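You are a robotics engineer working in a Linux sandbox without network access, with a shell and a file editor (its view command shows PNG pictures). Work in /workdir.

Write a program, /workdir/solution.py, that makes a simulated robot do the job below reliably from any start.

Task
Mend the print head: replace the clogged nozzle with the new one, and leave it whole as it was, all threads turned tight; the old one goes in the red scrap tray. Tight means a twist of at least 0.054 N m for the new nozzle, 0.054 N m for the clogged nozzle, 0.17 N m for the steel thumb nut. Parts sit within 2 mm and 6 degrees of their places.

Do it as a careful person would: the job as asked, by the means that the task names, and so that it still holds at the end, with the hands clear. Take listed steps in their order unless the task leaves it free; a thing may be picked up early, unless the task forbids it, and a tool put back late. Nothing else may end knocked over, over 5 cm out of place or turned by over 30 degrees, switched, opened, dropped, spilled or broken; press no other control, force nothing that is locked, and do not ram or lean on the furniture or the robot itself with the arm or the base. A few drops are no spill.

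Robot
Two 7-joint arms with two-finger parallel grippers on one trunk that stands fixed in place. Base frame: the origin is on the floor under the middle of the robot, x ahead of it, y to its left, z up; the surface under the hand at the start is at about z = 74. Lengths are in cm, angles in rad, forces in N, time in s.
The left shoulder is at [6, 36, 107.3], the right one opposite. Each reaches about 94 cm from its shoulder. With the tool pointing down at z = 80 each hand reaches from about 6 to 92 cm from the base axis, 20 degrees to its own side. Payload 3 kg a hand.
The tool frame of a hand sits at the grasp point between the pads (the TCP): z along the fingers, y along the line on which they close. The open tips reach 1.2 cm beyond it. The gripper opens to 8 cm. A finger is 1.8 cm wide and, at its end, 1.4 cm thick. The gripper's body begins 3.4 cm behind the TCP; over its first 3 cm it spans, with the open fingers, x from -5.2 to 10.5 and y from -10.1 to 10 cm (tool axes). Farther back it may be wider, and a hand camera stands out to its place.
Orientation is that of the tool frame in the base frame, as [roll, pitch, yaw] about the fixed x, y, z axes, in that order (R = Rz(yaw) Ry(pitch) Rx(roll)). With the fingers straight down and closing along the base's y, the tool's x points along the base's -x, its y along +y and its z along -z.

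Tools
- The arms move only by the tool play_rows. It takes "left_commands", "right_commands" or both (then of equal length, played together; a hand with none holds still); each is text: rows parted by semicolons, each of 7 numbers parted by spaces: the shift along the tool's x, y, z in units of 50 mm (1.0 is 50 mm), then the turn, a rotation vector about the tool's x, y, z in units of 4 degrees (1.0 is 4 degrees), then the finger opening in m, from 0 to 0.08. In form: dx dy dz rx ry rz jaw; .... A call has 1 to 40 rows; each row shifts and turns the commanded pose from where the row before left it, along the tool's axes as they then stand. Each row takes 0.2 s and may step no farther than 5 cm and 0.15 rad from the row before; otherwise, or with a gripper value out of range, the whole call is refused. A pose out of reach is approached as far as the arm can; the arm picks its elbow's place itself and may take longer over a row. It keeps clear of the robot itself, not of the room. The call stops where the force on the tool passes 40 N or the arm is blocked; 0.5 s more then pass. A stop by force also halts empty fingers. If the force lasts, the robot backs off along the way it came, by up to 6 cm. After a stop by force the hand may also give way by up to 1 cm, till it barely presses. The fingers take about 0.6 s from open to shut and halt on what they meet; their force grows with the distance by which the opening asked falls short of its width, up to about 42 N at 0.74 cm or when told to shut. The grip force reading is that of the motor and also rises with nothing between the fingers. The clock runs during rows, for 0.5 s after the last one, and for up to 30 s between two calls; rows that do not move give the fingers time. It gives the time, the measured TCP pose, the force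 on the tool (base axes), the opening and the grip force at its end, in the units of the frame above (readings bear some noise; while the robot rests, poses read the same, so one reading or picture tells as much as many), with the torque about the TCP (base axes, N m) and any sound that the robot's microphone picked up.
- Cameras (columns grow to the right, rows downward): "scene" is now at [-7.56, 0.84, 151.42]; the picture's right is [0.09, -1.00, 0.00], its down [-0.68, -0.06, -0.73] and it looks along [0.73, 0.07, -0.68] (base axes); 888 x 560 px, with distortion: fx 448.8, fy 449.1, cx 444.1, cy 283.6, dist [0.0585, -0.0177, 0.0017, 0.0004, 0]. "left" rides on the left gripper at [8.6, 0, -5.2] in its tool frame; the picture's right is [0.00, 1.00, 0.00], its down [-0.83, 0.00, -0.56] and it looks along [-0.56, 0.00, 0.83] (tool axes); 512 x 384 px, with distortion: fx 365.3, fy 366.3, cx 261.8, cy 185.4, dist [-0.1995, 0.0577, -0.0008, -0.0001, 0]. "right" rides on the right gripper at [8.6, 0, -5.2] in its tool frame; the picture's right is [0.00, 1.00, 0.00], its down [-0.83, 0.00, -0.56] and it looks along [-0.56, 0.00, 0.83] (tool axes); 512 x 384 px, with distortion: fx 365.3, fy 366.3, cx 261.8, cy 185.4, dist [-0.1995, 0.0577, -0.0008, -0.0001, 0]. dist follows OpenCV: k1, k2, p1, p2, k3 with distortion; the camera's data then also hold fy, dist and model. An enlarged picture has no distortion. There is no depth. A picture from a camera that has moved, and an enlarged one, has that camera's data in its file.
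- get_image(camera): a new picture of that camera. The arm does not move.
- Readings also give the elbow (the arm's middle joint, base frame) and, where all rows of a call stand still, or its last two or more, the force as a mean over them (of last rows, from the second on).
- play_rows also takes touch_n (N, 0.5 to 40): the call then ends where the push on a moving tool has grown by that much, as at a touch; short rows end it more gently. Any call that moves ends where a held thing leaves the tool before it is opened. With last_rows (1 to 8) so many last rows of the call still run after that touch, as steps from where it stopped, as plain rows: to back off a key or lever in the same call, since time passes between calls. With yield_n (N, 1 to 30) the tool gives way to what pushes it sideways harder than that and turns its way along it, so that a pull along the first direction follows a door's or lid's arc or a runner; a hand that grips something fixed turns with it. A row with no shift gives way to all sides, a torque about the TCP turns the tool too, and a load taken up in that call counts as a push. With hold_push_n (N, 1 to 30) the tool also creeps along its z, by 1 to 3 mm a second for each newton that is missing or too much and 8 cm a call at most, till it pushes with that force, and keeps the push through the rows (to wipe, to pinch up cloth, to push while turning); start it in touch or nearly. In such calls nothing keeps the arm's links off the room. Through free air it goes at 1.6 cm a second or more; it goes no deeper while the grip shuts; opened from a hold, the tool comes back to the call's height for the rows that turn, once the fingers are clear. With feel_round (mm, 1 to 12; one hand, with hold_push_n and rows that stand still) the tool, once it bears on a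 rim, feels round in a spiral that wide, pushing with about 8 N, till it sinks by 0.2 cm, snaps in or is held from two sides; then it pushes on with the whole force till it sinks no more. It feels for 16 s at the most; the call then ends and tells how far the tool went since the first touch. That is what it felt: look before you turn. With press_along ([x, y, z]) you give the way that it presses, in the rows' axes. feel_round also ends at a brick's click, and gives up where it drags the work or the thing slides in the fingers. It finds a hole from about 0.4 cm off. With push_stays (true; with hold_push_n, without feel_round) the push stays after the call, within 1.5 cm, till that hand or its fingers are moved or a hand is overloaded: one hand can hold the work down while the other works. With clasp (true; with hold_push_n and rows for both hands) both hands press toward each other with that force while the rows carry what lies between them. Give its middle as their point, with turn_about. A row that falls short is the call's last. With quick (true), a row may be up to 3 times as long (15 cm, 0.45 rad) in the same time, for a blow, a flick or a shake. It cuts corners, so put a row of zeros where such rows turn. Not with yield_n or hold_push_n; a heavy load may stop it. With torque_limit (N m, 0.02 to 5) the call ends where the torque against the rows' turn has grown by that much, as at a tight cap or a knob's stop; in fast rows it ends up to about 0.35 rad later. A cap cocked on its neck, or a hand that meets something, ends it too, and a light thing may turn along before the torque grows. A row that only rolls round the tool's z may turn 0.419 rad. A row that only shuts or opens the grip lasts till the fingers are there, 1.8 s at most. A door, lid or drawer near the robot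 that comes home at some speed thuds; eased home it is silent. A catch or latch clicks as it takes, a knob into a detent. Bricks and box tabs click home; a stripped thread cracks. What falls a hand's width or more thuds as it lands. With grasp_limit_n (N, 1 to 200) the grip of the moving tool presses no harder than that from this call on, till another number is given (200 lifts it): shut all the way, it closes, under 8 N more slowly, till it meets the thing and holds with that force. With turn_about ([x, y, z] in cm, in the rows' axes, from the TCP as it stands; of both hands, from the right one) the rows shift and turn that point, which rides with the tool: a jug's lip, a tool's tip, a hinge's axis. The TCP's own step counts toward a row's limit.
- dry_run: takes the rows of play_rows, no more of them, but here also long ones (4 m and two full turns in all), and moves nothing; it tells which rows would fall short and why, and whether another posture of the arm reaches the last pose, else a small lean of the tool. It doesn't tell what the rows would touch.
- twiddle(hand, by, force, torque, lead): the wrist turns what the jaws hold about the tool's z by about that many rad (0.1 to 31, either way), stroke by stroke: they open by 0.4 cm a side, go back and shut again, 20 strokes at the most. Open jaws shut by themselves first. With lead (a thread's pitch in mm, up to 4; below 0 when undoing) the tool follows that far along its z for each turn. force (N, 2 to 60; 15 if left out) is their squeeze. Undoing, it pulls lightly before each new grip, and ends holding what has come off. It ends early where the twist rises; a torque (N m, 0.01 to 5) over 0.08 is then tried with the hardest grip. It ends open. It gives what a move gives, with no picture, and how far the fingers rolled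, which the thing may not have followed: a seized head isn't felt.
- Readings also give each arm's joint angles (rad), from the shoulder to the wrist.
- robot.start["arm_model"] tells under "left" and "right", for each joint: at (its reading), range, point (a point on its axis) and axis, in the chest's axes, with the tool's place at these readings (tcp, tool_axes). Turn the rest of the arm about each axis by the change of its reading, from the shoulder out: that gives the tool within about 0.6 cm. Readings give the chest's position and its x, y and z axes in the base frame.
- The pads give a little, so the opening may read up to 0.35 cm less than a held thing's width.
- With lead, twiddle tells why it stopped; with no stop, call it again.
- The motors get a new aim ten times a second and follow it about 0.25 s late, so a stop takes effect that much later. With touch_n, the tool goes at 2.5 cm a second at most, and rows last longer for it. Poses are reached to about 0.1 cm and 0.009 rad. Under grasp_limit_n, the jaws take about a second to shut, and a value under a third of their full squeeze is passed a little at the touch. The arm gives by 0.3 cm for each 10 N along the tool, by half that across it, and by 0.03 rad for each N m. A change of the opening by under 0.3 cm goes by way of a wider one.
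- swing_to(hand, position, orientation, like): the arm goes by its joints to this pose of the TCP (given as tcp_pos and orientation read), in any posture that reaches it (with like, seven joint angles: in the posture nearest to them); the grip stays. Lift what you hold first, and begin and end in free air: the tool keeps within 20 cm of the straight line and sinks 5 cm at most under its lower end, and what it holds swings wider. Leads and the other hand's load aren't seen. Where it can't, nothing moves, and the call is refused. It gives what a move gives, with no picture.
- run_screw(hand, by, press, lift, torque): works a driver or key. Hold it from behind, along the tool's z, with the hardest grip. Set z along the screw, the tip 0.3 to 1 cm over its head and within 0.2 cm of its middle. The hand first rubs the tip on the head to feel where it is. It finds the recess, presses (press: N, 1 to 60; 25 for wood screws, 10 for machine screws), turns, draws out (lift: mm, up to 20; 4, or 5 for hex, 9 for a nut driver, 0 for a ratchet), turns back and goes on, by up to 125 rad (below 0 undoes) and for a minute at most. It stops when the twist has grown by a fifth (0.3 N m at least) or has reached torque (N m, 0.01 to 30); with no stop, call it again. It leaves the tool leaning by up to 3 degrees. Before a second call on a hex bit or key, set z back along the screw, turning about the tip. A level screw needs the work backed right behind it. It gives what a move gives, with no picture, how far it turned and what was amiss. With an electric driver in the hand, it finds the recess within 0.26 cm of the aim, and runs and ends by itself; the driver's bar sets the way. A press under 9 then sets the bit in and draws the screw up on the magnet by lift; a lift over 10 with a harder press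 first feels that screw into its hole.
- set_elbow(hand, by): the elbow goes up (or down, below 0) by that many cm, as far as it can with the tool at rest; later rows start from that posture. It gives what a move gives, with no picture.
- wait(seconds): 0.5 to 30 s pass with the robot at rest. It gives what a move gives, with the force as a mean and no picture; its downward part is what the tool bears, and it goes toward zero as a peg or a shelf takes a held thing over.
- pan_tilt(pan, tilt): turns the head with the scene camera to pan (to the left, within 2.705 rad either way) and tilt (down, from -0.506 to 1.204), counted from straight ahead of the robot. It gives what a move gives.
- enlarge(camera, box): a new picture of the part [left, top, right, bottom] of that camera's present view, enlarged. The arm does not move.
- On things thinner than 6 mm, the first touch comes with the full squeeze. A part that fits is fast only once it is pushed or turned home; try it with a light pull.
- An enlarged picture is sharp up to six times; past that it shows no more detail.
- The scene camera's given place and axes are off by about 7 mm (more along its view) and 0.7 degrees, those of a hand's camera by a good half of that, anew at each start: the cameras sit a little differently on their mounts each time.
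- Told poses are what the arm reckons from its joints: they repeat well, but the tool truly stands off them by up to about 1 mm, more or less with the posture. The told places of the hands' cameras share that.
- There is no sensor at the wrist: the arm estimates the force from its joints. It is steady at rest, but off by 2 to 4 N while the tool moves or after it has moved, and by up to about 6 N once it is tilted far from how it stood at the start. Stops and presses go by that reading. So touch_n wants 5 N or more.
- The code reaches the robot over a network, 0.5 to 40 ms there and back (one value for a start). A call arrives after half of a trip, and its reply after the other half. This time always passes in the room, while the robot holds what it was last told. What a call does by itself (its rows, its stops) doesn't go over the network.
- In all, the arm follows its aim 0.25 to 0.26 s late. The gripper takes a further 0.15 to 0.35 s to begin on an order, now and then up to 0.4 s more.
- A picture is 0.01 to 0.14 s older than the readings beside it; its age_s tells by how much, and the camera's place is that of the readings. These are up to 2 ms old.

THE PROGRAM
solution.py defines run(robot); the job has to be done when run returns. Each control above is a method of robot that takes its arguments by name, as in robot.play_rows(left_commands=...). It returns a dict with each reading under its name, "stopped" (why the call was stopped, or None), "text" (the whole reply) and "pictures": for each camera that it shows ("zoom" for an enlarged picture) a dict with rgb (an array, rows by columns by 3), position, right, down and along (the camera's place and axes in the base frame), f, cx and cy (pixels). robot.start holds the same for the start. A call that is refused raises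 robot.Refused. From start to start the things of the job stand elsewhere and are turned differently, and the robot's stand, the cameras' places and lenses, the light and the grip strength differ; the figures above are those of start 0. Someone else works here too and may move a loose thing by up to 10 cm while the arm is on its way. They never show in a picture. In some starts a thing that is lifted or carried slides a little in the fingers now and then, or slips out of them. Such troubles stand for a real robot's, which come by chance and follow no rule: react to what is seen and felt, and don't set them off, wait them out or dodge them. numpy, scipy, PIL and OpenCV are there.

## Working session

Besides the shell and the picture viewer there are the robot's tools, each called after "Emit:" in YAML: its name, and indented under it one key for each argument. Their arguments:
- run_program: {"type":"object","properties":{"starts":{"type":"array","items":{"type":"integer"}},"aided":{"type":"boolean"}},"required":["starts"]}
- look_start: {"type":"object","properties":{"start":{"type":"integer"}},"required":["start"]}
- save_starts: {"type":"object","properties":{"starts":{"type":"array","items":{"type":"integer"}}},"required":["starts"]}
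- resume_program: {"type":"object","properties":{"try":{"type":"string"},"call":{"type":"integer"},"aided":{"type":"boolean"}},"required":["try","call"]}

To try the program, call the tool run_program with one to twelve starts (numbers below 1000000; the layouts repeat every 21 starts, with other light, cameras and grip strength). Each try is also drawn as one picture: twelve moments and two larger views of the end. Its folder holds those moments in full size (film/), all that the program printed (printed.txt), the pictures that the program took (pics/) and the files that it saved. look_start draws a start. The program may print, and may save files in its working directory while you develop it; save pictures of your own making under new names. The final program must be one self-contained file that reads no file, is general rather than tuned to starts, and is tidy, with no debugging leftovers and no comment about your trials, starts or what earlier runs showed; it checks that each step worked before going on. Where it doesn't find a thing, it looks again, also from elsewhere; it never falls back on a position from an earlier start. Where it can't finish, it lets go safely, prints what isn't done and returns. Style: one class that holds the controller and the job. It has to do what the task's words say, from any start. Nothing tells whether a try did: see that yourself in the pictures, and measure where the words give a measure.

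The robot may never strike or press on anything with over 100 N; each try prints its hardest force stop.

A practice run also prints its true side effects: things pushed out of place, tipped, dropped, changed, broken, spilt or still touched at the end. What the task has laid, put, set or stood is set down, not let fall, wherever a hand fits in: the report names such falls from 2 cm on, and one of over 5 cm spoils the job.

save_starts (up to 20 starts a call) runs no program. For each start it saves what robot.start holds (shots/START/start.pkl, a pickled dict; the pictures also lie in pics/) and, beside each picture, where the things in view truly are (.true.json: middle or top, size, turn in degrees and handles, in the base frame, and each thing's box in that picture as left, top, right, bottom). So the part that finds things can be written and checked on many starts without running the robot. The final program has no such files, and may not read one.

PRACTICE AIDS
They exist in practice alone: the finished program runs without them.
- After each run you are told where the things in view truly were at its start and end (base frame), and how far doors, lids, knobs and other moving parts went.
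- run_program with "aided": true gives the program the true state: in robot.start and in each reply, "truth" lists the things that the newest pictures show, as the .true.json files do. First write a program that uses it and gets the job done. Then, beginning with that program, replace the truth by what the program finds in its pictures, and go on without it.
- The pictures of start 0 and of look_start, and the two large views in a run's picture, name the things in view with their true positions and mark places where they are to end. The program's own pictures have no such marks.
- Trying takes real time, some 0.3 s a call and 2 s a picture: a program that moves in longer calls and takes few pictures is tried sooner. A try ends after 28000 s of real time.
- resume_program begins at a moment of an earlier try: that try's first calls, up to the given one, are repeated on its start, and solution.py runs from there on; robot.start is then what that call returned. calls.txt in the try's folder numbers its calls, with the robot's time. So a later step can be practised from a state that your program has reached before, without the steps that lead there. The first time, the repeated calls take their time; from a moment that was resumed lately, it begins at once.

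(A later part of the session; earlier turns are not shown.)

```bash
cd /workdir && cat src/0_head.py
```

```text
"""Replaces the clogged nozzle of a print head and puts the head together again.

Lengths are in cm, angles in rad. A pose is a pair (position, rotation matrix).
"""
from contextlib import suppress
from functools import lru_cache, partial
from itertools import product
from types import SimpleNamespace as Record

import cv2
import numpy as np
from numpy.lib.stride_tricks import sliding_window_view
from scipy.ndimage import distance_transform_edt, map_coordinates, median_filter
from scipy.optimize import least_squares
from scipy.spatial.transform import Rotation

DEG = np.pi / 180
UP = np.array([0.0, 0.0, 1.0])
SIDE = {'left': -1, 'right': 1}
BENCH = 74.0                # rough height of the work surface; a touch refines it
YAWS = np.arange(0, 360, 10) * DEG
ATTEMPTS = 12
NUDGES = (0, 0), (0.12, 0), (-0.12, 0), (0, 0.1), (0, -0.1), (0.25, 0), (-0.25, 0), (0.4, 0)
CELL = 0.5                  # grid of the chart of obstacles
LIKELY, SURE = 0.28, 0.45   # scores of a search
ANY, STEEL, BLACK, RED, ORANGE, BRASS, BLUE, PURPLE, SOOT, TAPE = range(10)


# ---------------------------------------------------------------- geometry

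def vec(*values):
    return np.array(values, float)


def turn(rotvec):
    return cv2.Rodrigues(np.asarray(rotvec, float))[0]


def angle_between(a, b):
    return np.linalg.norm(Rotation.from_matrix(a.T @ b).as_rotvec())


def wrap(angle, period=2 * np.pi):
    return (angle + period / 2) % period - period / 2


def heading(direction):
    return np.arctan2(direction[1], direction[0])


def attitude(yaw, pitch=0.0, roll=0.0):
    """Tool axes. At yaw 0 the camera is on the robot's side; a pitch raises it, a roll tips the closing line."""
    return turn(yaw * UP) @ np.diag([-1.0, 1.0, -1.0]) @ turn([roll, 0, 0]) @ turn([0, pitch, 0])


def station_at(position, yaw=0.0, pitch=0.0, roll=0.0):
    """A station is a hand's position and its three angles."""
    return np.r_[position, yaw, pitch, roll]


def pose_of(station):
    return station[:3].copy(), attitude(*station[3:])


def raised(station, height):
    return station + station_at(height * UP)


def between(start, goal, step, angle_step=0.13):
    """The stations on a straight way, without its start."""
    change = goal - start
    count = int(max(np.linalg.norm(change[:3]) / step, np.abs(change[3:]).sum() / angle_step)) + 1
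    return [start + change * (k + 1) / count for k in range(count)]


def to_world(pose, points):
    return points @ pose[1].T + pose[0]


def to_local(pose, points):
    return (points - pose[0]) @ pose[1]


def compose(pose, inner):
    return to_world(pose, inner[0]), pose[1] @ inner[1]


def relative(pose, other):
    return to_local(pose, other[0]), pose[1].T @ other[1]


def cylinder(r, z0, z1, colour=ANY, x=0, y=0, top=None):
    return x, y, 0, 0, r, r if top is None else top, z0, z1, colour


def block(x0, x1, y0, y1, z0, z1, colour=ANY, r=0):
    return (x0 + x1) / 2, (y0 + y1) / 2, (x1 - x0) / 2 - r, (y1 - y0) / 2 - r, r, r, z0, z1, colour


def shape(solids, holes=(), name='', **facts):
    """Solids are upright prisms with rounded corners; holes are flat ones that only add an edge."""
    return Record(name=name, solids=np.array(solids, float), holes=np.array(holes, float).reshape(-1, 9), **facts)


def distances(solids, points):
    """Signed distance from each point to each of the solids."""
    x, y, half_x, half_y, r0, r1, z0, z1 = solids.T[:8].astype(np.float32)
    px, py, pz = np.moveaxis(points.astype(np.float32)[..., None], -2, 0)
    qx, qy = np.abs(px - x) - half_x, np.abs(py - y) - half_y
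    radius = r0 + (r1 - r0) * np.clip((pz - z0) / (z1 - z0 + 1e-6), 0, 1)
    flat = np.hypot(np.maximum(qx, 0), np.maximum(qy, 0)) + np.minimum(np.maximum(qx, qy), 0) - radius
    tall = np.maximum(z0 - pz, pz - z1)
    return np.hypot(np.maximum(flat, 0), np.maximum(tall, 0)) + np.minimum(np.maximum(flat, tall), 0)


def distance(solids, points):
    return distances(solids, points).min(-1, initial=np.inf)


def rim(solid, step, level):
    """Points and tangents round a solid, at a level from 0 (foot) to 1 (top)."""
    return traced_rim(tuple(solid), step, level)


@lru_cache(maxsize=None)
def traced_rim(solid, step, level):
    x, y, half_x, half_y, r0, r1, z0, z1 = solid[:8]
    points, tangents = [], []
    for k, signs in enumerate(((1, 1), (-1, 1), (-1, -1), (1, -1))):
        corner = vec(x, y) + vec(half_x, half_y) * signs
        arc, side = max(3, int(1.6 * r0 / step)) if r0 else 1, int(2 * (half_x, half_y)[k % 2] / step)
        a = np.r_[k + (np.arange(arc) + 0.5) / arc, np.full(side, k + 1)] * np.pi / 2
        run = np.r_[np.zeros(arc), (np.arange(side) + 0.5) / max(side, 1) * 2 * (half_x, half_y)[k % 2]]
        along = np.c_[-np.sin(a), np.cos(a)]
        points.append(corner + (r0 + level * (r1 - r0)) * np.c_[np.cos(a), np.sin(a)] + run[:, None] * along)
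        tangents.append(along)
    points, tangents = np.vstack(points), np.vstack(tangents)
    return np.c_[points, np.full(len(points), z0 + level * (z1 - z0))], np.c_[tangents, np.zeros(len(points))]


def outline(thing, eye, step):
    """Points and tangents of the edges that a shape may show to an eye, in its own frame."""
    edges = [rim(hole, step / 2, 1) for hole in thing.holes]
    for solid in thing.solids:
        foot, top = rim(solid, step, 0), rim(solid, step, 1)
        edges += [foot, top]
        bearing = wrap(heading((foot[0] - eye).T) - heading(solid[:2] - eye[:2]))
        count = int((solid[7] - solid[6]) / step)
        for k in (bearing.argmin(), bearing.argmax()) if count else ():
            rise = top[0][k] - foot[0][k]
            edges.append((foot[0][k] + np.outer((np.arange(count) + 0.5) / count, rise),
                          np.tile(rise / np.linalg.norm(rise), (count, 1))))
    return [np.vstack(column) for column in zip(*edges)]


def skin(thing, step):
    """Points spread over the faces of a shape, and the colour that each should have."""
    points, colours = [], []
    for solid in thing.solids:
        count = max(1, int((solid[7] - solid[6]) / step))
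        rings = [rim(solid, step, (k + 0.5) / count)[0] for k in range(count)]
        for level in (0, 1):
            edge = rim(solid, step, level)[0]
            rings += [edge.mean(0) + share * (edge - edge.mean(0))[::skip] for share, skip in ((0.8, 1), (0.5, 2))]
        points += rings
        colours += [solid[8]] * sum(map(len, rings))
    points, colours = np.vstack(points), np.array(colours, int)
    keep = distance(thing.holes, points) > 0.05
    return points[keep], colours[keep]


def hidden(bodies, eye, points):
    """Which points lie behind one of the bodies, each a pair (shape, pose), as seen from the eye."""
    covered = np.zeros(len(points), bool)
    if not len(points):
        return covered
    sight = eye - points
    sight = sight / np.linalg.norm(sight, axis=1)[:, None]
    probes = points + sight * np.r_[np.arange(0.06, 0.8, 0.12), np.arange(0.8, 8, 0.3)][:, None, None]
    middles = probes.mean(1)
    spreads = np.linalg.norm(probes - middles[:, None], axis=2).max(1)
    for thing, pose in bodies:
        near = distances(thing.solids, to_local(pose, middles)) < spreads[:, None]
        if near.any():
            tested = to_local(pose, probes[near.any(1)][:, ~covered])
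            covered[~covered] = (distance(thing.solids[near.any(0)], tested) < -0.02).any(0)
    return covered


# ---------------------------------------------------------------- the things

def nozzle(name, colour):
    return shape([cylinder(0.245, 0, 2.18, STEEL), cylinder(0.73, 2.18, 3.09, colour),
                  cylinder(0.36, 3.09, 3.5, colour), cylinder(0.36, 3.5, 4.02, colour, top=0.13)],
                 name=name, colour=colour, size=4.0, seat=vec(0, 0, 4.4), grip=vec(0, 0, 2.63), depth=0.85,
                 width=1.41, opening=2.3, squeeze=20, lead=0.1, turns=4.0, stroke=193 * DEG, teeth=14, wrench=30,
                 band=0.9, entry=2.1, slack=0.9, span=(-50, 70), tilts=(0, 90))


OLD = nozzle('clogged nozzle', SOOT)
NEW = nozzle('new nozzle', BRASS)
NUT = shape([cylinder(0.8, 0, 0.85, STEEL), cylinder(1.18, 0.85, 1.9, STEEL)],
            [cylinder(0.28, 1.9, 1.9), cylinder(0.28, 0, 0)],
            name='thumb nut', colour=STEEL, size=2.6, seat=vec(0, -5, 6.6), grip=vec(0, 0, 1.38), depth=0.55,
            width=2.3, opening=3.1, squeeze=20, lead=0.08, turns=6.25, stroke=101 * DEG, teeth=16, wrench=40,
            band=1.05, entry=1.0, slack=0.25, span=(-25, 50), tilts=(0, 180, 90, 64))
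COVER = shape([cylinder(1.3, 0, 2.3, BLUE)], [cylinder(0.5, 2.3, 2.3), cylinder(1.0, 0, 0)],
              name='heater cover', colour=BLUE, size=3.0, seat=vec(0, 0, 5.5), grip=vec(0, 0, 1.4), depth=0.6,
              width=2.55, opening=3.6, squeeze=15, lead=0, turns=0,
              band=1.8, entry=2.9, slack=0.2, span=(-25, 50), tilts=(0, 180, 90))
DUCT = shape([cylinder(2.09, 0, 2, ORANGE), block(-0.8, 0.8, -5.8, 4.3, 0, 0.4, ORANGE),
              block(1.5, 2.97, -0.86, 0.86, 0, 1.37, ORANGE)],
             [cylinder(0.87, 2, 2), cylinder(0.32, 0.4, 0.4, y=-5), cylinder(0.43, 0.4, 0.4, y=3.5),
              cylinder(1.6, 0, 0)],
             name='cooling duct', colour=ORANGE, size=10.0, seat=vec(0, 0, 6.2), grip=vec(0.45, 0, 1.4), depth=0.6,
             width=5.03, opening=6.5, squeeze=20, lead=0, turns=0,
             band=1.2, entry=2.2, slack=0.2, span=(-40, 80), tilts=(0, 180))
TRAY = shape([block(-4.3, 4.3, -5.3, 5.3, 0, 0.4, RED, r=1)]
             + [block(x - 0.15, x + 0.15, -4.9, 4.9, 0, 2.5, RED) for x in (-4.15, 4.15)]
             + [block(-3.9, 3.9, y - 0.15, y + 0.15, 0, 2.5, RED) for y in (-5.15, 5.15)],
             name='scrap tray', colour=RED, size=11.0, grip=vec(0, 0, 1.3), tilts=(0,))
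FRAME = shape([block(-3.96, 5.36, -6.16, 6.16, 0, 0.6, PURPLE, r=0.2), block(-2.2, 2.2, -5.8, 4.28, 2.5, 2.75, STEEL),
               block(2.28, 4.17, -1.75, 1.75, 0.6, 4), block(-1.67, 1.67, 2.82, 4.18, 2.75, 6.13, BLACK, r=0.15),
               cylinder(0.33, 6.2, 6.95, STEEL, y=3.5), cylinder(0.78, 2.8, 6.2, BLACK, y=-5),
               cylinder(0.24, 6.2, 7.3, STEEL, y=-5), cylinder(1.38, 3, 5.1, RED), cylinder(1.25, 5.3, 5.5, STEEL),
               cylinder(1, 5.5, 6.5, BRASS), block(-1.9, 4.2, 2.18, 2.88, 0.6, 2, PURPLE),
               block(-1.9, 4.2, -2.88, -2.18, 0.6, 2, PURPLE)],
              [cylinder(0.29, 6.5, 6.5)], name='print head')
THINGS = {thing.name: thing for thing in (OLD, NEW, NUT, COVER, DUCT, TRAY)}


def assembly(parts):
    """The print head with these parts in their seats."""
    def seated(rows, part):
        return rows + np.r_[part.seat[:2], 0, 0, 0, 0, part.seat[2], part.seat[2], 0]
    return shape(np.vstack([FRAME.solids] + [seated(part.solids, part) for part in parts]),
                 np.vstack([FRAME.holes] + [seated(part.holes, part) for part in parts]),
                 name=FRAME.name, colour=ORANGE, size=13.0, grip=vec(0, 0, 7.3), tilts=(0,))


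@lru_cache(maxsize=None)
def gripper(opening):
    """The hand in its tool frame."""
    solids = [block(-1.9, 1.9, -10.1, 10.1, -4.4, -3.4), block(-3.1, 3.1, -10.1, 10.1, -11.3, -4.4),
              block(-5.2, -2.8, -2.2, 2.2, -8.2, -4.4), block(7.6, 10.5, -1.5, 1.5, -8.3, -5.1),
              cylinder(4.6, -17, -11.3), cylinder(6, -26, -17)]
    for side in (-1, 1):
        for inner, outer, z0, z1 in ((0, 1.4, -0.6, 1.2), (0.2, 2, -1.4, -0.6), (0.5, 2.7, -3.4, -1.4)):
            solids.append(block(-0.95, 0.95, *sorted(side * (opening / 2 + vec(inner, outer))), z0, z1))
    return shape(solids)


def wire(thing, step):
    """Points along the foot, waist and top of each solid."""
    return np.vstack([rim(solid, max(step, solid[2:5].max() / 8), level)[0]
                      for solid in thing.solids for level in (0, 0.5, 1)])


def orientations(thing, tilts):
    """Rotations that give a thing each of these tilts (degrees) toward every side."""
    def yaws(tilt):
        return YAWS[:18 if thing is TRAY else None] if thing.size > 5 else YAWS[::2] if tilt % 180 else [0]
    return [turn(yaw * UP) @ turn([0, tilt * DEG, 0]) for tilt in tilts for yaw in yaws(tilt)]


def grip_height(thing, axes):
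    """How high the thing's grip point is over its lowest point."""
    return -((wire(thing, 0.3) - thing.grip) @ axes[2]).min()


def placed(thing, point, axes):
    """The pose that has the thing's grip point at this point."""
    return point - axes @ thing.grip, axes


def spun(thing, pose, rotvec):
    """The pose after a turn about the thing's grip point."""
    pivot, spin = to_world(pose, thing.grip), turn(rotvec)
    return pivot + spin @ (pose[0] - pivot), spin @ pose[1]


def grip_yaws(part, pose):
    """The yaws of a hand whose fingers close across the part."""
    if part is DUCT:
        return heading(pose[1][:, 0]) + vec(90, -90) * DEG
    return YAWS if abs(pose[1][2, 2]) > 0.98 else heading(pose[1][:, 2]) + vec(0, 180) * DEG


def squared(part, pose, width):
    """A part's pose in the tool frame between shut pads: centred, and parallel to them unless the width says not."""
    if width < part.width + 0.1:
        across = pose[1][:, 0] if part is DUCT else np.cross(pose[1][:, 2], np.cross([0, 1, 0], pose[1][:, 2]))
        pose = spun(part, pose, np.cross(across, [0, np.sign(across[1]), 0]) / np.linalg.norm(across))
    return pose[0] - to_world(pose, part.grip) * [0, 1, 0], pose[1]


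def purchase(part, pose):
    """The length of the part's gripping band that lies well between the pads, from its pose in the tool frame."""
    x, _, z = to_world(pose, part.grip + np.linspace(-0.5, 0.5, 11)[:, None] * part.band * UP).T
    return part.band * np.clip((0.85 - np.maximum(np.abs(x), np.abs(z - 0.3))) / 0.25, 0, 1).mean()


def upright_pitch(axis):
    """The hand's pitch at which a part stands upright, given the part's axis in the tool frame."""
    return np.arctan2(axis[0], -axis[2])


# ---------------------------------------------------------------- pictures

def make_view(picture, tool=np.eye(3), fix=np.zeros(6)):
    """A pinhole picture; fix is the camera's error of place and turn, in the axes of tool."""
    rgb = np.asarray(picture['rgb'])
    axes = np.array([picture['right'], picture['down'], picture['along']], float).T
    view = Record(rgb=rgb, tone=cv2.GaussianBlur(np.sqrt(rgb.astype(np.float32)), (0, 0), 1), tool=tool,
                  told=(vec(*picture['position']), axes), f=picture['f'], centre=vec(picture['cx'], picture['cy']),
                  blockers=[])
    return corrected(view, fix)


def corrected(view, fix):
    view.pose = view.told[0] + view.tool @ fix[:3], turn(view.tool @ fix[3:]) @ view.told[1]
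    return view


def behind(view, bodies):
    """The same view, with these bodies also in the way."""
    return Record(**dict(vars(view), blockers=view.blockers + bodies))


def project(view, points):
    local = to_local(view.pose, points)
    return view.centre + view.f * local[..., :2] / np.maximum(local[..., 2:], 0.5)
< truncated lines 333-394 >
    shrink = min(1.0, 50 / thing.size / scale)
    reach = int(radius * scale * shrink) + 1
    half = reach + int(thing.size * scale * shrink) + 4
    origin = project(view, centre) * shrink - half
    warp = np.array([[shrink, 0, -origin[0]], [0, shrink, -origin[1]]])
    shifts = np.arange(-reach, reach + 1)

    def window(image):
        soft = cv2.GaussianBlur(image.astype(np.float32), (0, 0), 0.5 / shrink)
        return cv2.warpAffine(soft, warp, (2 * half + 1,) * 2)

    def patches(image, pixels):
        u, v = np.clip(np.round(pixels * shrink - origin).astype(int), reach, 2 * half - reach).T
        return sliding_window_view(image, (len(shifts),) * 2)[v - reach, u - reach]

    tone, inside = window(view.tone), cv2.erode(window(np.ones(view.rgb.shape[:2])), np.ones((3, 3))) > 0.99
    gx, gy = (cv2.Sobel(tone, -1, *order) / 4 for order in ((1, 0), (0, 1)))
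    field = ((gx + 1j * gy) ** 2).sum(-1) * inside
    field = np.complex64(field / (np.abs(field) + 0.15))
    faces, colours = skin(thing, thing.size / 10)
    masks = {colour: window(palette(view)[colour]) for colour in set(colours) - {ANY}}
    fresh, own = window(fresh_colour(view, thing)), colours == thing.colour
    compass = np.c_[np.cos(YAWS[::2]), np.sin(YAWS[::2])]
    for pose in poses:
        points, tangents = visible_edges(view, thing, pose, thing.size / 20)
        shown = in_view(view, thing, pose, faces) & (colours != ANY)
        if len(points) < 12 or (shown & own).sum() < 3:
            yield 0.0, pose
            continue
        pixels, normals = edge_normals(view, pose, points, tangents)
        edges = (patches(field, pixels) * np.complex64((normals @ [1, -1j]) ** 2)[:, None, None]).real
        sectors = np.array_split(heading(normals.T * np.sign(normals[:, 1])).argsort(), 3)
        score = np.maximum(edges.mean(0) + np.min([edges[sector].mean(0) for sector in sectors], 0), 0) / 2
        pixels = project(view, to_world(pose, faces))
        if thing.colour != STEEL:
            ring = pixels[own][(pixels[own] @ compass.T).argmax(0)] + (0.08 * thing.size * scale + 1) * compass
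            score = ((score + 0.3) / 1.3 * (1 - patches(fresh, ring).mean(0)) ** 2
                     * np.minimum(1, 3 * patches(fresh, pixels[shown & own]).mean(0)))
        score *= sum(patches(mask, pixels[shown & (colours == colour)]).sum(0)
                     for colour, mask in masks.items()) / shown.sum() * min(1, 4 * shown.mean())
        row, column = np.unravel_index(score.argmax(), score.shape)
        centre = to_world(pose, thing.grip)
        moved = on_plane(view, project(view, centre) + shifts[[column, row]] / shrink, centre[2])
        yield float(score[row, column]), placed(thing, moved, pose[1])


def best_of(results):
    return max(results, key=lambda result: result[0])


def search(view, thing, poses, radius):
    return best_of(matches(view, thing, poses, radius))


def match_edges(view, thing, pose, reach):
    """Pairs the shape's visible edge points with the picture's edges within reach of them."""
    points, tangents = visible_edges(view, thing, pose, min(thing.size / 30, 0.2))
    pixels, normals = edge_normals(view, pose, points, tangents)
    scale = pixels_per_cm(view, pose[0])
    span = max(3, int(reach * scale))
    steps = np.arange(-span - 1, span + 2)
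    lines = pixels[:, None] + normals[:, None] * steps[:, None]
    inside = ((lines > 1) & (lines < vec(*view.rgb.shape[1::-1]) - 2)).all((1, 2))
    points, pixels, normals, lines = points[inside], pixels[inside], normals[inside], lines[inside]
    if len(points) < 12:
        return None
    profile = sum(cv2.remap(view.tone, np.float32(lines + aside * normals[:, None, ::-1] * [1, -1]), None,
                            cv2.INTER_LINEAR) for aside in (-2, 0, 2)) / 3
    slope, steps = np.linalg.norm(profile[:, 2:] - profile[:, :-2], axis=-1), steps[1:-1]
    peak = np.pad((slope[:, 1:-1] >= slope[:, 2:]) & (slope[:, 1:-1] >= slope[:, :-2]), ((0, 0), (1, 1)))
    merit = peak * np.minimum(slope, 2.5) * np.exp(-(steps / span) ** 2)
    k = np.clip(merit.argmax(1), 1, len(steps) - 2)
    before, at, after = (slope[np.arange(len(k)), k + offset] for offset in (-1, 0, 1))
    offset = steps[k] + np.clip(0.5 * (before - after) / np.minimum(before - 2 * at + after, -1e-6), -0.5, 0.5)
    strength = at * (merit.max(1) > 0)
    return Record(view=view, points=points, pixels=pixels + normals * offset[:, None], normals=normals, scale=scale,
                  weight=np.clip(strength - 0.15, 0, 1), strong=strength > 0.3)


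def misfit(pairs, pose):
    """How far each edge point is from its edge in the picture, in cm."""
    return ((project(pairs.view, to_world(pose, pairs.points)) - pairs.pixels) * pairs.normals).sum(1) / pairs.scale


def softened(gaps):
    """Errors with less weight on the large ones, which mostly come from wrong pairs."""
    return np.sign(gaps) * np.sqrt(np.log1p(gaps ** 2))


def fit(views, thing, pose, freedom, axes=np.eye(3), reaches=(0.25, 0.12, 0.06, 0.06)):
    """Pulls a pose onto the pictures' edges; gives (share of the edges that agree, pose).

    freedom is the likely error along and about the given axes; 0 holds that direction fixed.
    """
    freedom = np.array(freedom, float)
    free = freedom > 0

    def moved(values):
        change = np.zeros(6)
        change[free] = values * freedom[free]
        position, turned = spun(thing, pose, axes @ change[3:])
        return position + axes @ change[:3], turned

    values = np.zeros(free.sum())
    for reach in reaches:
        found = [pairs for pairs in (match_edges(view, thing, moved(values), reach) for view in views) if pairs]
        if not found:
            return 0.0, pose

        def errors(trial):
            gaps = np.concatenate([pairs.weight * misfit(pairs, moved(trial)) for pairs in found]) / (reach / 4)
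            return np.r_[softened(gaps) * reach / 0.2, trial]
        values = least_squares(errors, values, max_nfev=12).x
    agree = np.concatenate([pairs.strong & (np.abs(misfit(pairs, moved(values))) < 0.04 + 1 / pairs.scale)
                            for pairs in found])
    return agree.mean(), moved(values)


def adjust(views, thing, poses, rough, height_error):
    """Finds a hand camera's error and the pose of an upright thing together, from its pose in each view.

    The thing's breadth is left a little free, since rounded edges make it look narrower than its shape.
    """
    def place(values, breadth=1.0):
        return rough[0] + values[6:9], turn(values[9] * UP) @ rough[1] * [breadth, breadth, 1]

    values, likely = np.zeros(11), vec(0.5, 0.5, 0.5, 0.005, 0.005, 0.005, 9, 9, height_error, 1, 0.02) / 8
    for reach in (0.1, 0.12, 0.06, 0.06):
        found = [pairs for pairs in map(partial(match_edges, reach=reach), views, [thing] * len(views), poses) if pairs]

        def errors(trial):
            for view in views:
                corrected(view, trial[:6])
            gaps = np.concatenate([pairs.weight * misfit(pairs, place(trial, 1 + trial[10])) for pairs in found])
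            return np.r_[softened(gaps / 0.02), trial / likely]
        values = least_squares(errors, values, x_scale='jac').x
        errors(values)
        poses = [place(values)] * len(views)
    return values[:6], place(values)


def crossing(views, points):
    """Where the lines of sight through these points come nearest to each other, and by how far they miss."""
    rays = [point - view.pose[0] for view, point in zip(views, points)]
    across = [np.eye(3) - np.outer(ray, ray) / (ray @ ray) for ray in rays]
    middle = np.linalg.solve(sum(across), sum(map(np.dot, across, points)))
    return middle, np.linalg.norm(across[0] @ (middle - points[0]))


def judged(views, part, pose):
    """Fits a part's pose, and takes a tilt near one of its resting tilts to be that; gives (confidence, pose)."""
    share, pose = fit(views, part, pose, (0.3, 0.3, 0.3, 0.1, 0.1, 0.1 * (part is DUCT)))
    gap = min(vec(*part.tilts) * DEG - np.arccos(np.clip(pose[1][2, 2], -1, 1)), key=abs)
    if abs(gap) < 8 * DEG:
        pose = spun(part, pose, gap * turn(heading(pose[1][:, 2]) * UP)[:, 1])
        share, pose = fit(views, part, pose, (0.1, 0.1, 0.1, 0, 0, 0.02), reaches=(0.1, 0.06))
    score = np.mean([search(view, part, [pose], 0.1)[0] for view in views])
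    return share * min(1, score / 0.35) - 0.05 * (abs(gap) > 8 * DEG), pose


def locate(views, part, centre):
    """Finds a part near a point in views from two sides, however it is turned; gives (confidence, pose)."""
    if part is DUCT:
        spins = [spin @ turn([lean * DEG, 0, 0]) for spin in orientations(part, part.tilts) for lean in (0, -20, 20)]
    else:
        spins = orientations(part, part.tilts + (30, 60, 120, 150))
    for radius in (1.5 if part is NUT else 3, 0.8):
        trials = []
        for hits in zip(*(matches(view, part, [placed(part, centre, spin) for spin in spins], radius) for view in views)):
            point, miss = crossing(views, [to_world(pose, part.grip) for _, pose in hits])
            trials.append((np.mean([score for score, _ in hits]) - 0.2 * miss, point, hits[0][1][1]))
        trials.sort(key=lambda trial: -trial[0])
        centre = trials[0][1]
    best = best_of(judged(views, part, placed(part, point, spin)) for _, point, spin in trials[:8])
    for angle in (20, 10, 10):
        if 0.25 < best[0] < 0.75:
            axes = best[1][1].T[:3 if part is DUCT else 2]
            best = best_of([best] + [judged(views, part, spun(part, best[1], angle * DEG * axis))
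                                     for axis in np.vstack([axes, -axes])])
    return best


def roughness(view):
    soft = cv2.GaussianBlur(view.tone, (0, 0), 1)
    return np.sqrt(sum((cv2.Sobel(soft, -1, *order) / 4) ** 2 for order in ((1, 0), (0, 1))).sum(-1))


def plain_bench(view):
    palette(view)
    _, sat, val = view.hsv
    plain = (sat < 0.16) & (val > 0.5) & (roughness(view) < 0.45)
    return cv2.morphologyEx(plain.astype(np.uint8), cv2.MORPH_OPEN, np.ones((3, 3)))


def silhouettes(view, bodies, margin, colours=range(TAPE)):
    """The pixels that the bodies' solids of these colours cover."""
    mask = np.zeros(view.rgb.shape[:2], np.uint8)
    for thing, pose in bodies:
        thickness = max(1, int(2 * margin * pixels_per_cm(view, pose[0])))
        for solid in thing.solids[np.isin(thing.solids[:, 8], colours)]:
            corners = to_world(pose, np.vstack([rim(solid, 1, level)[0] for level in (0, 1)]))
            if to_local(view.pose, corners)[:, 2].min() > 1:
                hull = cv2.convexHull(np.int32(project(view, corners)))
                cv2.polylines(cv2.fillConvexPoly(mask, hull, 1), [hull], True, 1, thickness)
    return mask > 0


def sample(view, mask, points, outside):
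    pixels = np.float32(project(view, points)).reshape(-1, points.shape[-2], 2)
    return cv2.remap(mask, pixels, None, cv2.INTER_NEAREST, borderValue=outside).reshape(points.shape[:-1]) > 0


def skyline(view, known, place):
    """The pixels of bare bench round a place, and a function for the greatest height that the outlines allow.

    Dark things are taken to rise straight from their foot, and sheets of paper to lean back.
    """
    eye, plain = view.pose[0], plain_bench(view)
    tape = cv2.dilate(np.uint8(palette(view)[BRASS]), np.ones((9, 9)))
    _, labels, stats, _ = cv2.connectedComponentsWithStats(plain | tape | silhouettes(view, known, 0.9), None, 4)
    large = stats[:, 4] > 150 * pixels_per_cm(view, place) ** 2
    clear = np.uint8(large[labels] & (labels > 0))
    clear = cv2.morphologyEx(cv2.dilate(clear, np.ones((5, 5))), cv2.MORPH_CLOSE, np.ones((7, 7)))
    bearings, ranges = np.arange(-70, 70, 0.25) * DEG, np.arange(35, 140, 0.4)
    ground = np.r_[eye[:2], place[2]] + ranges[:, None] * np.c_[np.cos(bearings), np.sin(bearings), 0 * bearings][:, None]
    free = sample(view, clear, ground, 0)
    pale = sample(view, np.uint8((view.hsv[1] < 0.2) & (view.hsv[2] > 0.8)), ground, 0)

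    def last(marks):
        return np.maximum.accumulate(np.where(marks, ranges, 0), 1)

    def bound(marks):
        beyond = np.minimum.accumulate(np.where(marks, ranges, 1e4)[:, ::-1], 1)[:, ::-1]
        return (eye[2] - place[2]) * (1 - ranges / beyond)

    front = last(free)
    pale &= ranges - front > 0.5
    walls = median_filter(bound(free | pale) * (last(pale) <= front), (7, 1))
    heights = np.minimum(bound(free), np.maximum(walls, 2.2 * (ranges - front)))
    heights *= (front > 0) & ~sample(view, clear, ground, 1)

    def height_at(points):
        x, y, _ = np.moveaxis(points - eye, -1, 0)
        index = [np.interp(values, axis, np.arange(len(axis)))
                 for values, axis in ((np.arctan2(y, x), bearings), (np.hypot(x, y), ranges))]
        return map_coordinates(heights, index, order=0)

    return plain & clear, height_at


def seeds(view, thing, z):
    """Pixels at which the thing may be: patches of its colour, or for bare steel, grey patches that aren't plain.

    Patches of the right size come first, and among them those nearest to the middle of the picture.
    """
    mask = np.uint8(fresh_colour(view, thing))
    if thing.colour == STEEL:
        mask &= (roughness(view) > 0.45) & ~silhouettes(view, view.blockers, 0.2, [ANY, BLACK])
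        mask &= cv2.erode(np.uint8((view.hsv[1] < 0.35) & (view.hsv[2] > 0.3) & ~view.masks[PURPLE]), np.ones((5, 5)))
        mask = cv2.morphologyEx(mask, cv2.MORPH_CLOSE, np.ones((5, 5)))
    count, labels, stats, centres = cv2.connectedComponentsWithStats(mask)
    whole, pieces = [], []
    for k in range(1, count):
        size = thing.size * pixels_per_cm(view, on_plane(view, centres[k], z))
        if not 0.01 < stats[k, 4] / size ** 2 < 6:
            continue
        if stats[k, 2:4].max() < 1.4 * size:
            (whole if stats[k, 4] > 0.04 * size ** 2 else pieces).append(centres[k])
            continue
        pixels = np.argwhere(labels == k)[:, ::-1]
        cells = (pixels // (0.6 * size)) @ [1, 1000]
        pieces += [pixels[cells == cell].mean(0) for cell in np.unique(cells) if (cells == cell).sum() > size ** 2 / 50]
    middle = vec(*mask.shape[::-1]) / 2
    return [pixel for group in (whole, pieces) for pixel in sorted(group, key=lambda at: np.linalg.norm(at - middle))]


def knurl(view, part, pose):
    """The light and dark of the teeth on the side of a part that faces the camera, by their bearing."""
    solid = part.solids[1]
    bearings = np.round(heading(view.pose[0] - pose[0]) / (10 * DEG)) * 10 * DEG + np.arange(-50, 51) * DEG
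    ring = solid[4] * np.c_[np.cos(bearings), np.sin(bearings), 0 * bearings]
    points = pose[0] + ring + (solid[6] + np.linspace(0.2, 0.8, 12)[:, None, None] * (solid[7] - solid[6])) * UP
    shade = cv2.remap(view.tone, np.float32(project(view, points)), None, cv2.INTER_LINEAR).mean((0, 2))
    return (shade * np.hanning(len(shade))) @ np.exp(1j * part.teeth * bearings) / len(shade)
```

```bash
cd /workdir && sed -n 330,398p src/0_head.py
```

```text
def project(view, points):
    local = to_local(view.pose, points)
    return view.centre + view.f * local[..., :2] / np.maximum(local[..., 2:], 0.5)


def on_plane(view, pixels, z):
    """Where the rays of these pixels meet the level z."""
    flat = (np.asarray(pixels, float) - view.centre) / view.f
    rays = np.concatenate([flat, np.ones_like(flat[..., :1])], -1) @ view.pose[1].T
    return view.pose[0] + rays * (z - view.pose[0][2]) / np.minimum(rays[..., 2:], -0.02)


def pixels_per_cm(view, point):
    return view.f / max(to_local(view.pose, point)[2], 3)


def palette(view):
    """One mask for each colour, after a white balance on the grey bench."""
    if not hasattr(view, 'masks'):
        rgb = cv2.GaussianBlur(view.rgb.astype(np.float32), (0, 0), 1)
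        some = rgb[::4, ::4].reshape(-1, 3)
        grey = some[(some.min(1) > 0.72 * some.max(1)) & (some.max(1) > 70) & (some.max(1) < 250)]
        white = np.median(grey, 0) if len(grey) > 200 else np.full(3, 150)
        hue, sat, val = cv2.split(cv2.cvtColor(rgb / np.float32(white), cv2.COLOR_RGB2HSV))
        view.hsv = hue, sat, val
        yellow = (hue > 28) & (hue < 58) & (sat > 0.4)
        tape_hue = np.clip(np.percentile(np.r_[hue[yellow], 0], 75), 45.5, 49)
        view.masks = np.array([val >= 0, (sat < 0.3) & (val > 0.35), val < 0.55,
                               ((hue > 345) | (hue < 8)) & (sat > 0.4), (hue > 12) & (hue < 31) & (sat > 0.4),
                               yellow, (hue > 195) & (hue < 240) & (sat > 0.5),
                               (hue > 255) & (hue < 325) & (sat > 0.17),
                               (hue > 8) & (hue < 45) & (sat > 0.22) & (val < 0.5), yellow & (hue > tape_hue - 2)])
    return view.masks


def in_view(view, thing, pose, points):
    """Which of a thing's own points neither it nor another body hides."""
    return ~hidden([(thing, pose)] + view.blockers, view.pose[0], to_world(pose, points))


def visible_edges(view, thing, pose, step):
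    points, tangents = outline(thing, to_local(pose, view.pose[0]), step)
    keep = in_view(view, thing, pose, points)
    return points[keep], tangents[keep]


def edge_normals(view, pose, points, tangents):
    pixels = project(view, to_world(pose, points))
    along = project(view, to_world(pose, points + 0.01 * tangents)) - pixels
    along /= np.linalg.norm(along, axis=1)[:, None] + 1e-9
    return pixels, along[:, ::-1] * [-1, 1]


def fresh_colour(view, thing):
    """The pixels of the thing's colour that neither a known body nor the tape on the bench accounts for."""
    return palette(view)[thing.colour] & ~palette(view)[TAPE] & ~silhouettes(view, view.blockers, 0.2, [thing.colour])


def matches(view, thing, poses, radius):
    """Slides each of the poses over the picture by up to radius; yields its best (score, pose).

    A good place has the thing's edges, its colours inside them, and not its main colour just outside.
    """
    centre = to_world(poses[0], thing.grip)
    scale = pixels_per_cm(view, centre)
    shrink = min(1.0, 50 / thing.size / scale)
    reach = int(radius * scale * shrink) + 1
    half = reach + int(thing.size * scale * shrink) + 4
    origin = project(view, centre) * shrink - half
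```

```bash
cd /workdir && cat src/1_motion.py
```

```text
class Repair:
    """The controller of both arms, what it knows of the bench, and the job."""

    def __init__(self, robot):
        self.robot, self.now = robot, robot.start
        self.lenses = {name: make_view(picture) for name, picture in robot.start['pictures'].items()}
        self.mounts = {hand: relative(self.tool(hand), self.lenses[hand].pose) for hand in SIDE}
        self.fixes = {name: np.zeros(6) for name in self.lenses}
        self.aim = {hand: self.tool(hand) for hand in SIDE}
        self.jaw = {hand: min(self.width(hand), 8.0) for hand in SIDE}
        self.hand = None                        # the hand that is at work
        self.main = None                        # the hand that turns the threads
        self.calibrated = set()
        self.head = vec(0, 0, BENCH), np.eye(3)
        self.mounted = [OLD, COVER, DUCT, NUT]
        self.lies = {}                          # name: pose of each loose thing
        self.missing = {}                       # name: where a thing that has to be looked for was last
        self.ruled_out = []                     # places at which the thing that is looked for is not
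        self.held = None                        # the part in the hand, its width and its pose in the tool frame
        self.misses = []                        # attitudes in which the hand failed to take the present part
        self.felt = np.zeros(3)                 # how far a thread's axis is felt to be from where it was seen
        self.chart = None                       # free bench and heights of unknown things

    # ------------------------------------------------------------ moving

    def tool(self, hand=None):
        hand = hand or self.hand
        return (vec(*self.now[hand + '_tcp_pos']),
                Rotation.from_euler('xyz', self.now[hand + '_orientation']).as_matrix())

    def width(self, hand=None):
        return self.now[(hand or self.hand) + '_gripper_width']

    def shoulder(self, hand):
        return vec(*self.now['chest position']) + vec(6, -36 * SIDE[hand], 0)

    def unwound(self, hand, position, yaw):
        """The yaw within half a turn of the middle of the wrist's range, and how far from it."""
        middle = heading(position - self.shoulder(hand)) + 50 * DEG * SIDE[hand]
        return middle + wrap(yaw - middle), abs(wrap(yaw - middle))

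    def station(self):
        position, axes = self.aim[self.hand]
        yaw = self.unwound(self.hand, position, heading(axes[:, 1]) - np.pi / 2)[0]
        return station_at(position, yaw, np.arctan2(axes[2, 0], -axes[2, 2]), -np.arcsin(axes[2, 1]))

    def spare_reach(self, hand, station):
        position, axes = pose_of(station)
        arm = (position - 20.7 * axes[:, 2] - self.shoulder(hand)) @ axes
        return 71.9 - np.hypot(arm[2], np.hypot(*arm[:2]) - 8.8)

    def reachable(self, station):
        """The pose of a station, leaning a little toward the shoulder where the arm would be stretched."""
        position, axes = pose_of(station)
        lean = np.clip((0.6 - self.spare_reach(self.hand, station)) / 20, 0, 3 * DEG)
        return position, turn(-lean * turn(heading(position - self.shoulder(self.hand)) * UP)[:, 1]) @ axes

    def play(self, stations, jaws=None, **options):
        """Goes through the stations, with one row for each unless that is too long; tells whether it got to the end."""
        rows = []
        for station, jaw in zip(stations, np.broadcast_to(self.jaw[self.hand] if jaws is None else jaws, len(stations))):
            start, goal = self.aim[self.hand], self.reachable(station)
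            shift, spin = relative(start, goal)
            spin = Rotation.from_matrix(spin).as_rotvec()
            count = int(max(np.linalg.norm(shift) / 4.9,
                            np.linalg.norm(spin) / (0.415 if np.hypot(*spin[:2]) < 1e-6 else 0.148))) + 1
            for k in range(count):
                numbers = np.r_[shift @ turn(spin * k / count) / count / 5, spin / count / (4 * DEG), jaw / 100]
                rows.append(' '.join('%.5f' % number for number in numbers.round(5) + 0.0))
            self.aim[self.hand], self.jaw[self.hand] = goal, jaw
        for first in range(0, len(rows), 40):
            self.now = self.robot.play_rows(**{self.hand + '_commands': ';'.join(rows[first:first + 40])}, **options)
            stopped = self.now['stopped']
            if stopped:
                self.aim[self.hand] = self.tool()
            if self.dropped() or stopped:
                return False
        return True

    def dropped(self):
        """Notices that the part has slipped out of the fingers."""
        if not self.held or self.width() > self.held.part.width - 0.3:
            return False
        self.now = self.robot.wait(seconds=1.5)
        if self.width() > 0.3:
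            return False
        self.missing[self.held.part.name] = to_world(self.load_pose(), self.held.part.grip)
        self.held = None
        return True

    def load_pose(self):
        return compose(self.tool(), self.held.pose)

    def glide(self, goal, step=3.0, **options):
        return self.play(between(self.station(), goal, step), **options)

    def believe_reading(self, gain=0.8):
        """Moves the aim toward the reading, so that the next row makes up for the arm's lag."""
        aim, (position, axes) = self.aim[self.hand], self.tool()
        spin = Rotation.from_matrix(aim[1].T @ axes).as_rotvec()
        self.aim[self.hand] = aim[0] + gain * (position - aim[0]), aim[1] @ turn(gain * spin)

    def settle(self, goal, within=0.06):
        for _ in range(2):
            position, axes = self.tool()
            if np.linalg.norm(position - goal[:3]) < within and angle_between(axes, self.reachable(goal)[1]) < within / 6:
                break
            self.believe_reading()
            self.glide(goal)

    def lower(self, goal, touch, beyond=0.0):
        """Goes down to the goal and a little beyond, or till a touch; gives the height above the goal."""
        for _ in range(3):
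            before, held = self.tool()[0][2], self.held
            arrived = self.glide(raised(goal, -beyond), 0.25 if beyond else 0.5, touch_n=touch)
            left = self.tool()[0][2] - goal[2]
            if arrived or left < 0.15 or before - self.tool()[0][2] < 0.1 or self.held is not held:
                break
        return left

    def press(self, stations, force, **options):
        """Goes through the stations while the tool keeps pushing down."""
        self.play(stations, hold_push_n=force, press_along=(-UP @ self.tool()[1]).round(4).tolist(), **options)
        self.aim[self.hand] = self.tool()

    def set_jaw(self, opening, force=None):
        self.play([self.station()], opening, **({'grasp_limit_n': force} if force else {}))

    def take_over(self, hand):
        """Puts this hand to work, after the other has gone out of the way."""
        if self.hand not in (None, hand):
            self.rest()
        self.hand = hand

    def rest(self):
        self.travel(station_at(self.shoulder(self.hand) + vec(32, -4 * SIDE[self.hand], 3)))

    # ------------------------------------------------------------ keeping clear

    def bodies(self, without=None):
        head = [(assembly([part for part in self.mounted if part is not without]), self.head)] if self.chart else []
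        return head + [(THINGS[name], pose) for name, pose in self.lies.items() if THINGS[name] is not without]

    def obstacles(self, opening, without=None, load=False):
        hand, bodies = gripper(round(opening, 1)), self.bodies(without)
        points = wire(hand, 0.5)
        if load and self.held:
            points = np.vstack([points, to_world(self.held.pose, wire(self.held.part, 0.5))])
        cloud = np.vstack([to_world(pose, wire(thing, 0.3)) for thing, pose in bodies] or [0 * UP])
        return Record(hand=hand, points=points, bodies=bodies, cloud=cloud)

    def room(self, station, obstacles):
        """The gaps from the hand to the known things, to the bench, and to what the chart holds."""
        pose = pose_of(station)
        points = to_world(pose, obstacles.points)
        low = points[points[:, 2] < self.head[0][2] + 11]
        gaps = [3.0]
        if len(low):
            near = obstacles.cloud[np.linalg.norm(obstacles.cloud - pose[0], axis=1) < 14]
            gaps += [distance(obstacles.hand.solids, to_local(pose, near)).min(initial=3)]
            gaps += [distance(thing.solids, to_local(place, low)).min() for thing, place in obstacles.bodies]
        return min(gaps), points[:, 2].min() - self.head[0][2], self.charted_gap(points).min()

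    def choose(self, options, obstacles, shifts=(0 * UP,)):
        """The best of (cost, hand, station, extra) once the want of room and reach, at each shift, adds to the cost."""
        best, least = None, 30
        for cost, hand, station, extra in sorted(options, key=lambda option: option[0]):
            if cost >= least:
                break
            station[3], twist = self.unwound(hand, station[:3], station[3])
            way = [station + station_at(shift) for shift in shifts]
            spare = min(self.spare_reach(hand, stop) for stop in way)
            cost += 0.3 * max(0, 1.5 - spare) + 3 * max(0, twist - 2.3)
            if spare < -0.4 or twist > 155 * DEG or cost >= least:
                continue
            known, bench, charted = np.min([self.room(stop, obstacles) for stop in way], 0)
            cost += 5 * max(0, 0.9 - known) ** 2 + 40 * max(0, 0.15 - bench) + 2 * max(0, 1.3 - charted) ** 2
            if cost < least:
                best, least = Record(hand=hand, station=station, extra=extra, cost=cost, gap=min(known, bench)), cost
        return best

    def travel(self, goal):
        """Goes to a station by the lowest way that is clear, turning the hand where there is room for it."""
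        start, obstacles = self.station(), self.obstacles(self.width(), load=True)

        def gap(station):
            known, bench, charted = self.room(station, obstacles)
            return min(known, bench + 0.5, charted, self.spare_reach(self.hand, station) + 1.5, 1.5)

        top = max(start[2], goal[2])
        bends = [start + (goal - start) * (share if start[2] == top else 1 - share) for share in (0.3, 0.5, 0.7)]
        routes = [[goal]] + [[np.r_[bend[:2], top, bend[3:]], goal] for bend in bends]
        for back in (0, 6, 14):
            for height in (0, 3, 7, 13):
                level = max(top, min(top, self.head[0][2] + 16) + height)
                ends = [np.r_[end[:2], level, end[3:]] for end in (start, goal)]
                hub = min(ends, key=lambda end: np.linalg.norm(end[:2] - self.shoulder(self.hand)[:2]))[:3]
                hub = hub + back * turn(heading(self.shoulder(self.hand) - hub) * UP)[:, 0]
                routes.append([ends[0], np.r_[hub, start[3:]], np.r_[hub, goal[3:]], ends[1], goal])
        wanted, best = min(gap(start), gap(goal)) - 0.1, (-np.inf, None)
        for route in routes:
            legs = [(a, b) for a, b in zip([start] + route, route) if np.abs(a - b).max() > 1e-6]
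            worst = min((gap(station) for leg in legs for station in between(*leg, 1.5, 0.15)), default=np.inf)
            if worst > best[0] + 0.05:
                best = worst, legs
            if worst >= wanted:
                break
        way = [station for leg in best[1] for station in between(*leg, 2.0 if self.held else 4.0)]
        if way and not self.play(way):
            return False
        self.settle(goal, 0.15)
        return True

    def charted_gap(self, points):
        """The distance from each point to the space that unknown things may fill; below 0 inside it."""
        if self.chart is None:
            return np.full(len(points), 3.0)
        return map_coordinates(self.chart.field, ((points - self.chart.corner) / CELL).T, order=1, cval=3.0)

    def draw_chart(self, view):
        """Marks the free bench and the space that the things on it may fill, as the head camera sees them."""
        known = [(assembly(self.mounted), self.head)] + [(THINGS[name], pose) for name, pose in self.lies.items()]
        bare, height_at = skyline(view, known, self.head[0])
        corner = self.head[0] - vec(44, 48, 1)
        cells = corner + CELL * np.moveaxis(np.mgrid[:int(88 / CELL), :int(96 / CELL), :1][..., 0], 0, -1)
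        heights = height_at(cells)[..., None]
        filled = (np.arange(-1, 32, CELL) < heights) & (heights > 0)
        field = np.where(filled, 0.5 - distance_transform_edt(filled), distance_transform_edt(~filled) - 0.5) * CELL
        self.chart = Record(view=view, bare=bare, corner=corner, field=np.float16(np.minimum(field, 3)).astype(np.float32))

    def levels(self, thing, view, pixel):
        """The heights of the faces that could bear the thing if it is seen at this pixel."""
        levels = [self.head[0][2]]
        for body, pose in self.bodies(thing) if hasattr(thing, 'width') else ():
            for solid in body.solids[(body.solids[:, 2:4] + body.solids[:, 4:5]).min(1) > 0.7]:
                level = pose[0][2] + solid[7]
                spot = to_local(pose, on_plane(view, pixel, level + 1.2))
                if distance(solid[None], spot - 1.2 * UP) < 0.8 and distance(body.solids, spot - 0.7 * UP) > 0:
                    levels.append(level)
        return levels
```

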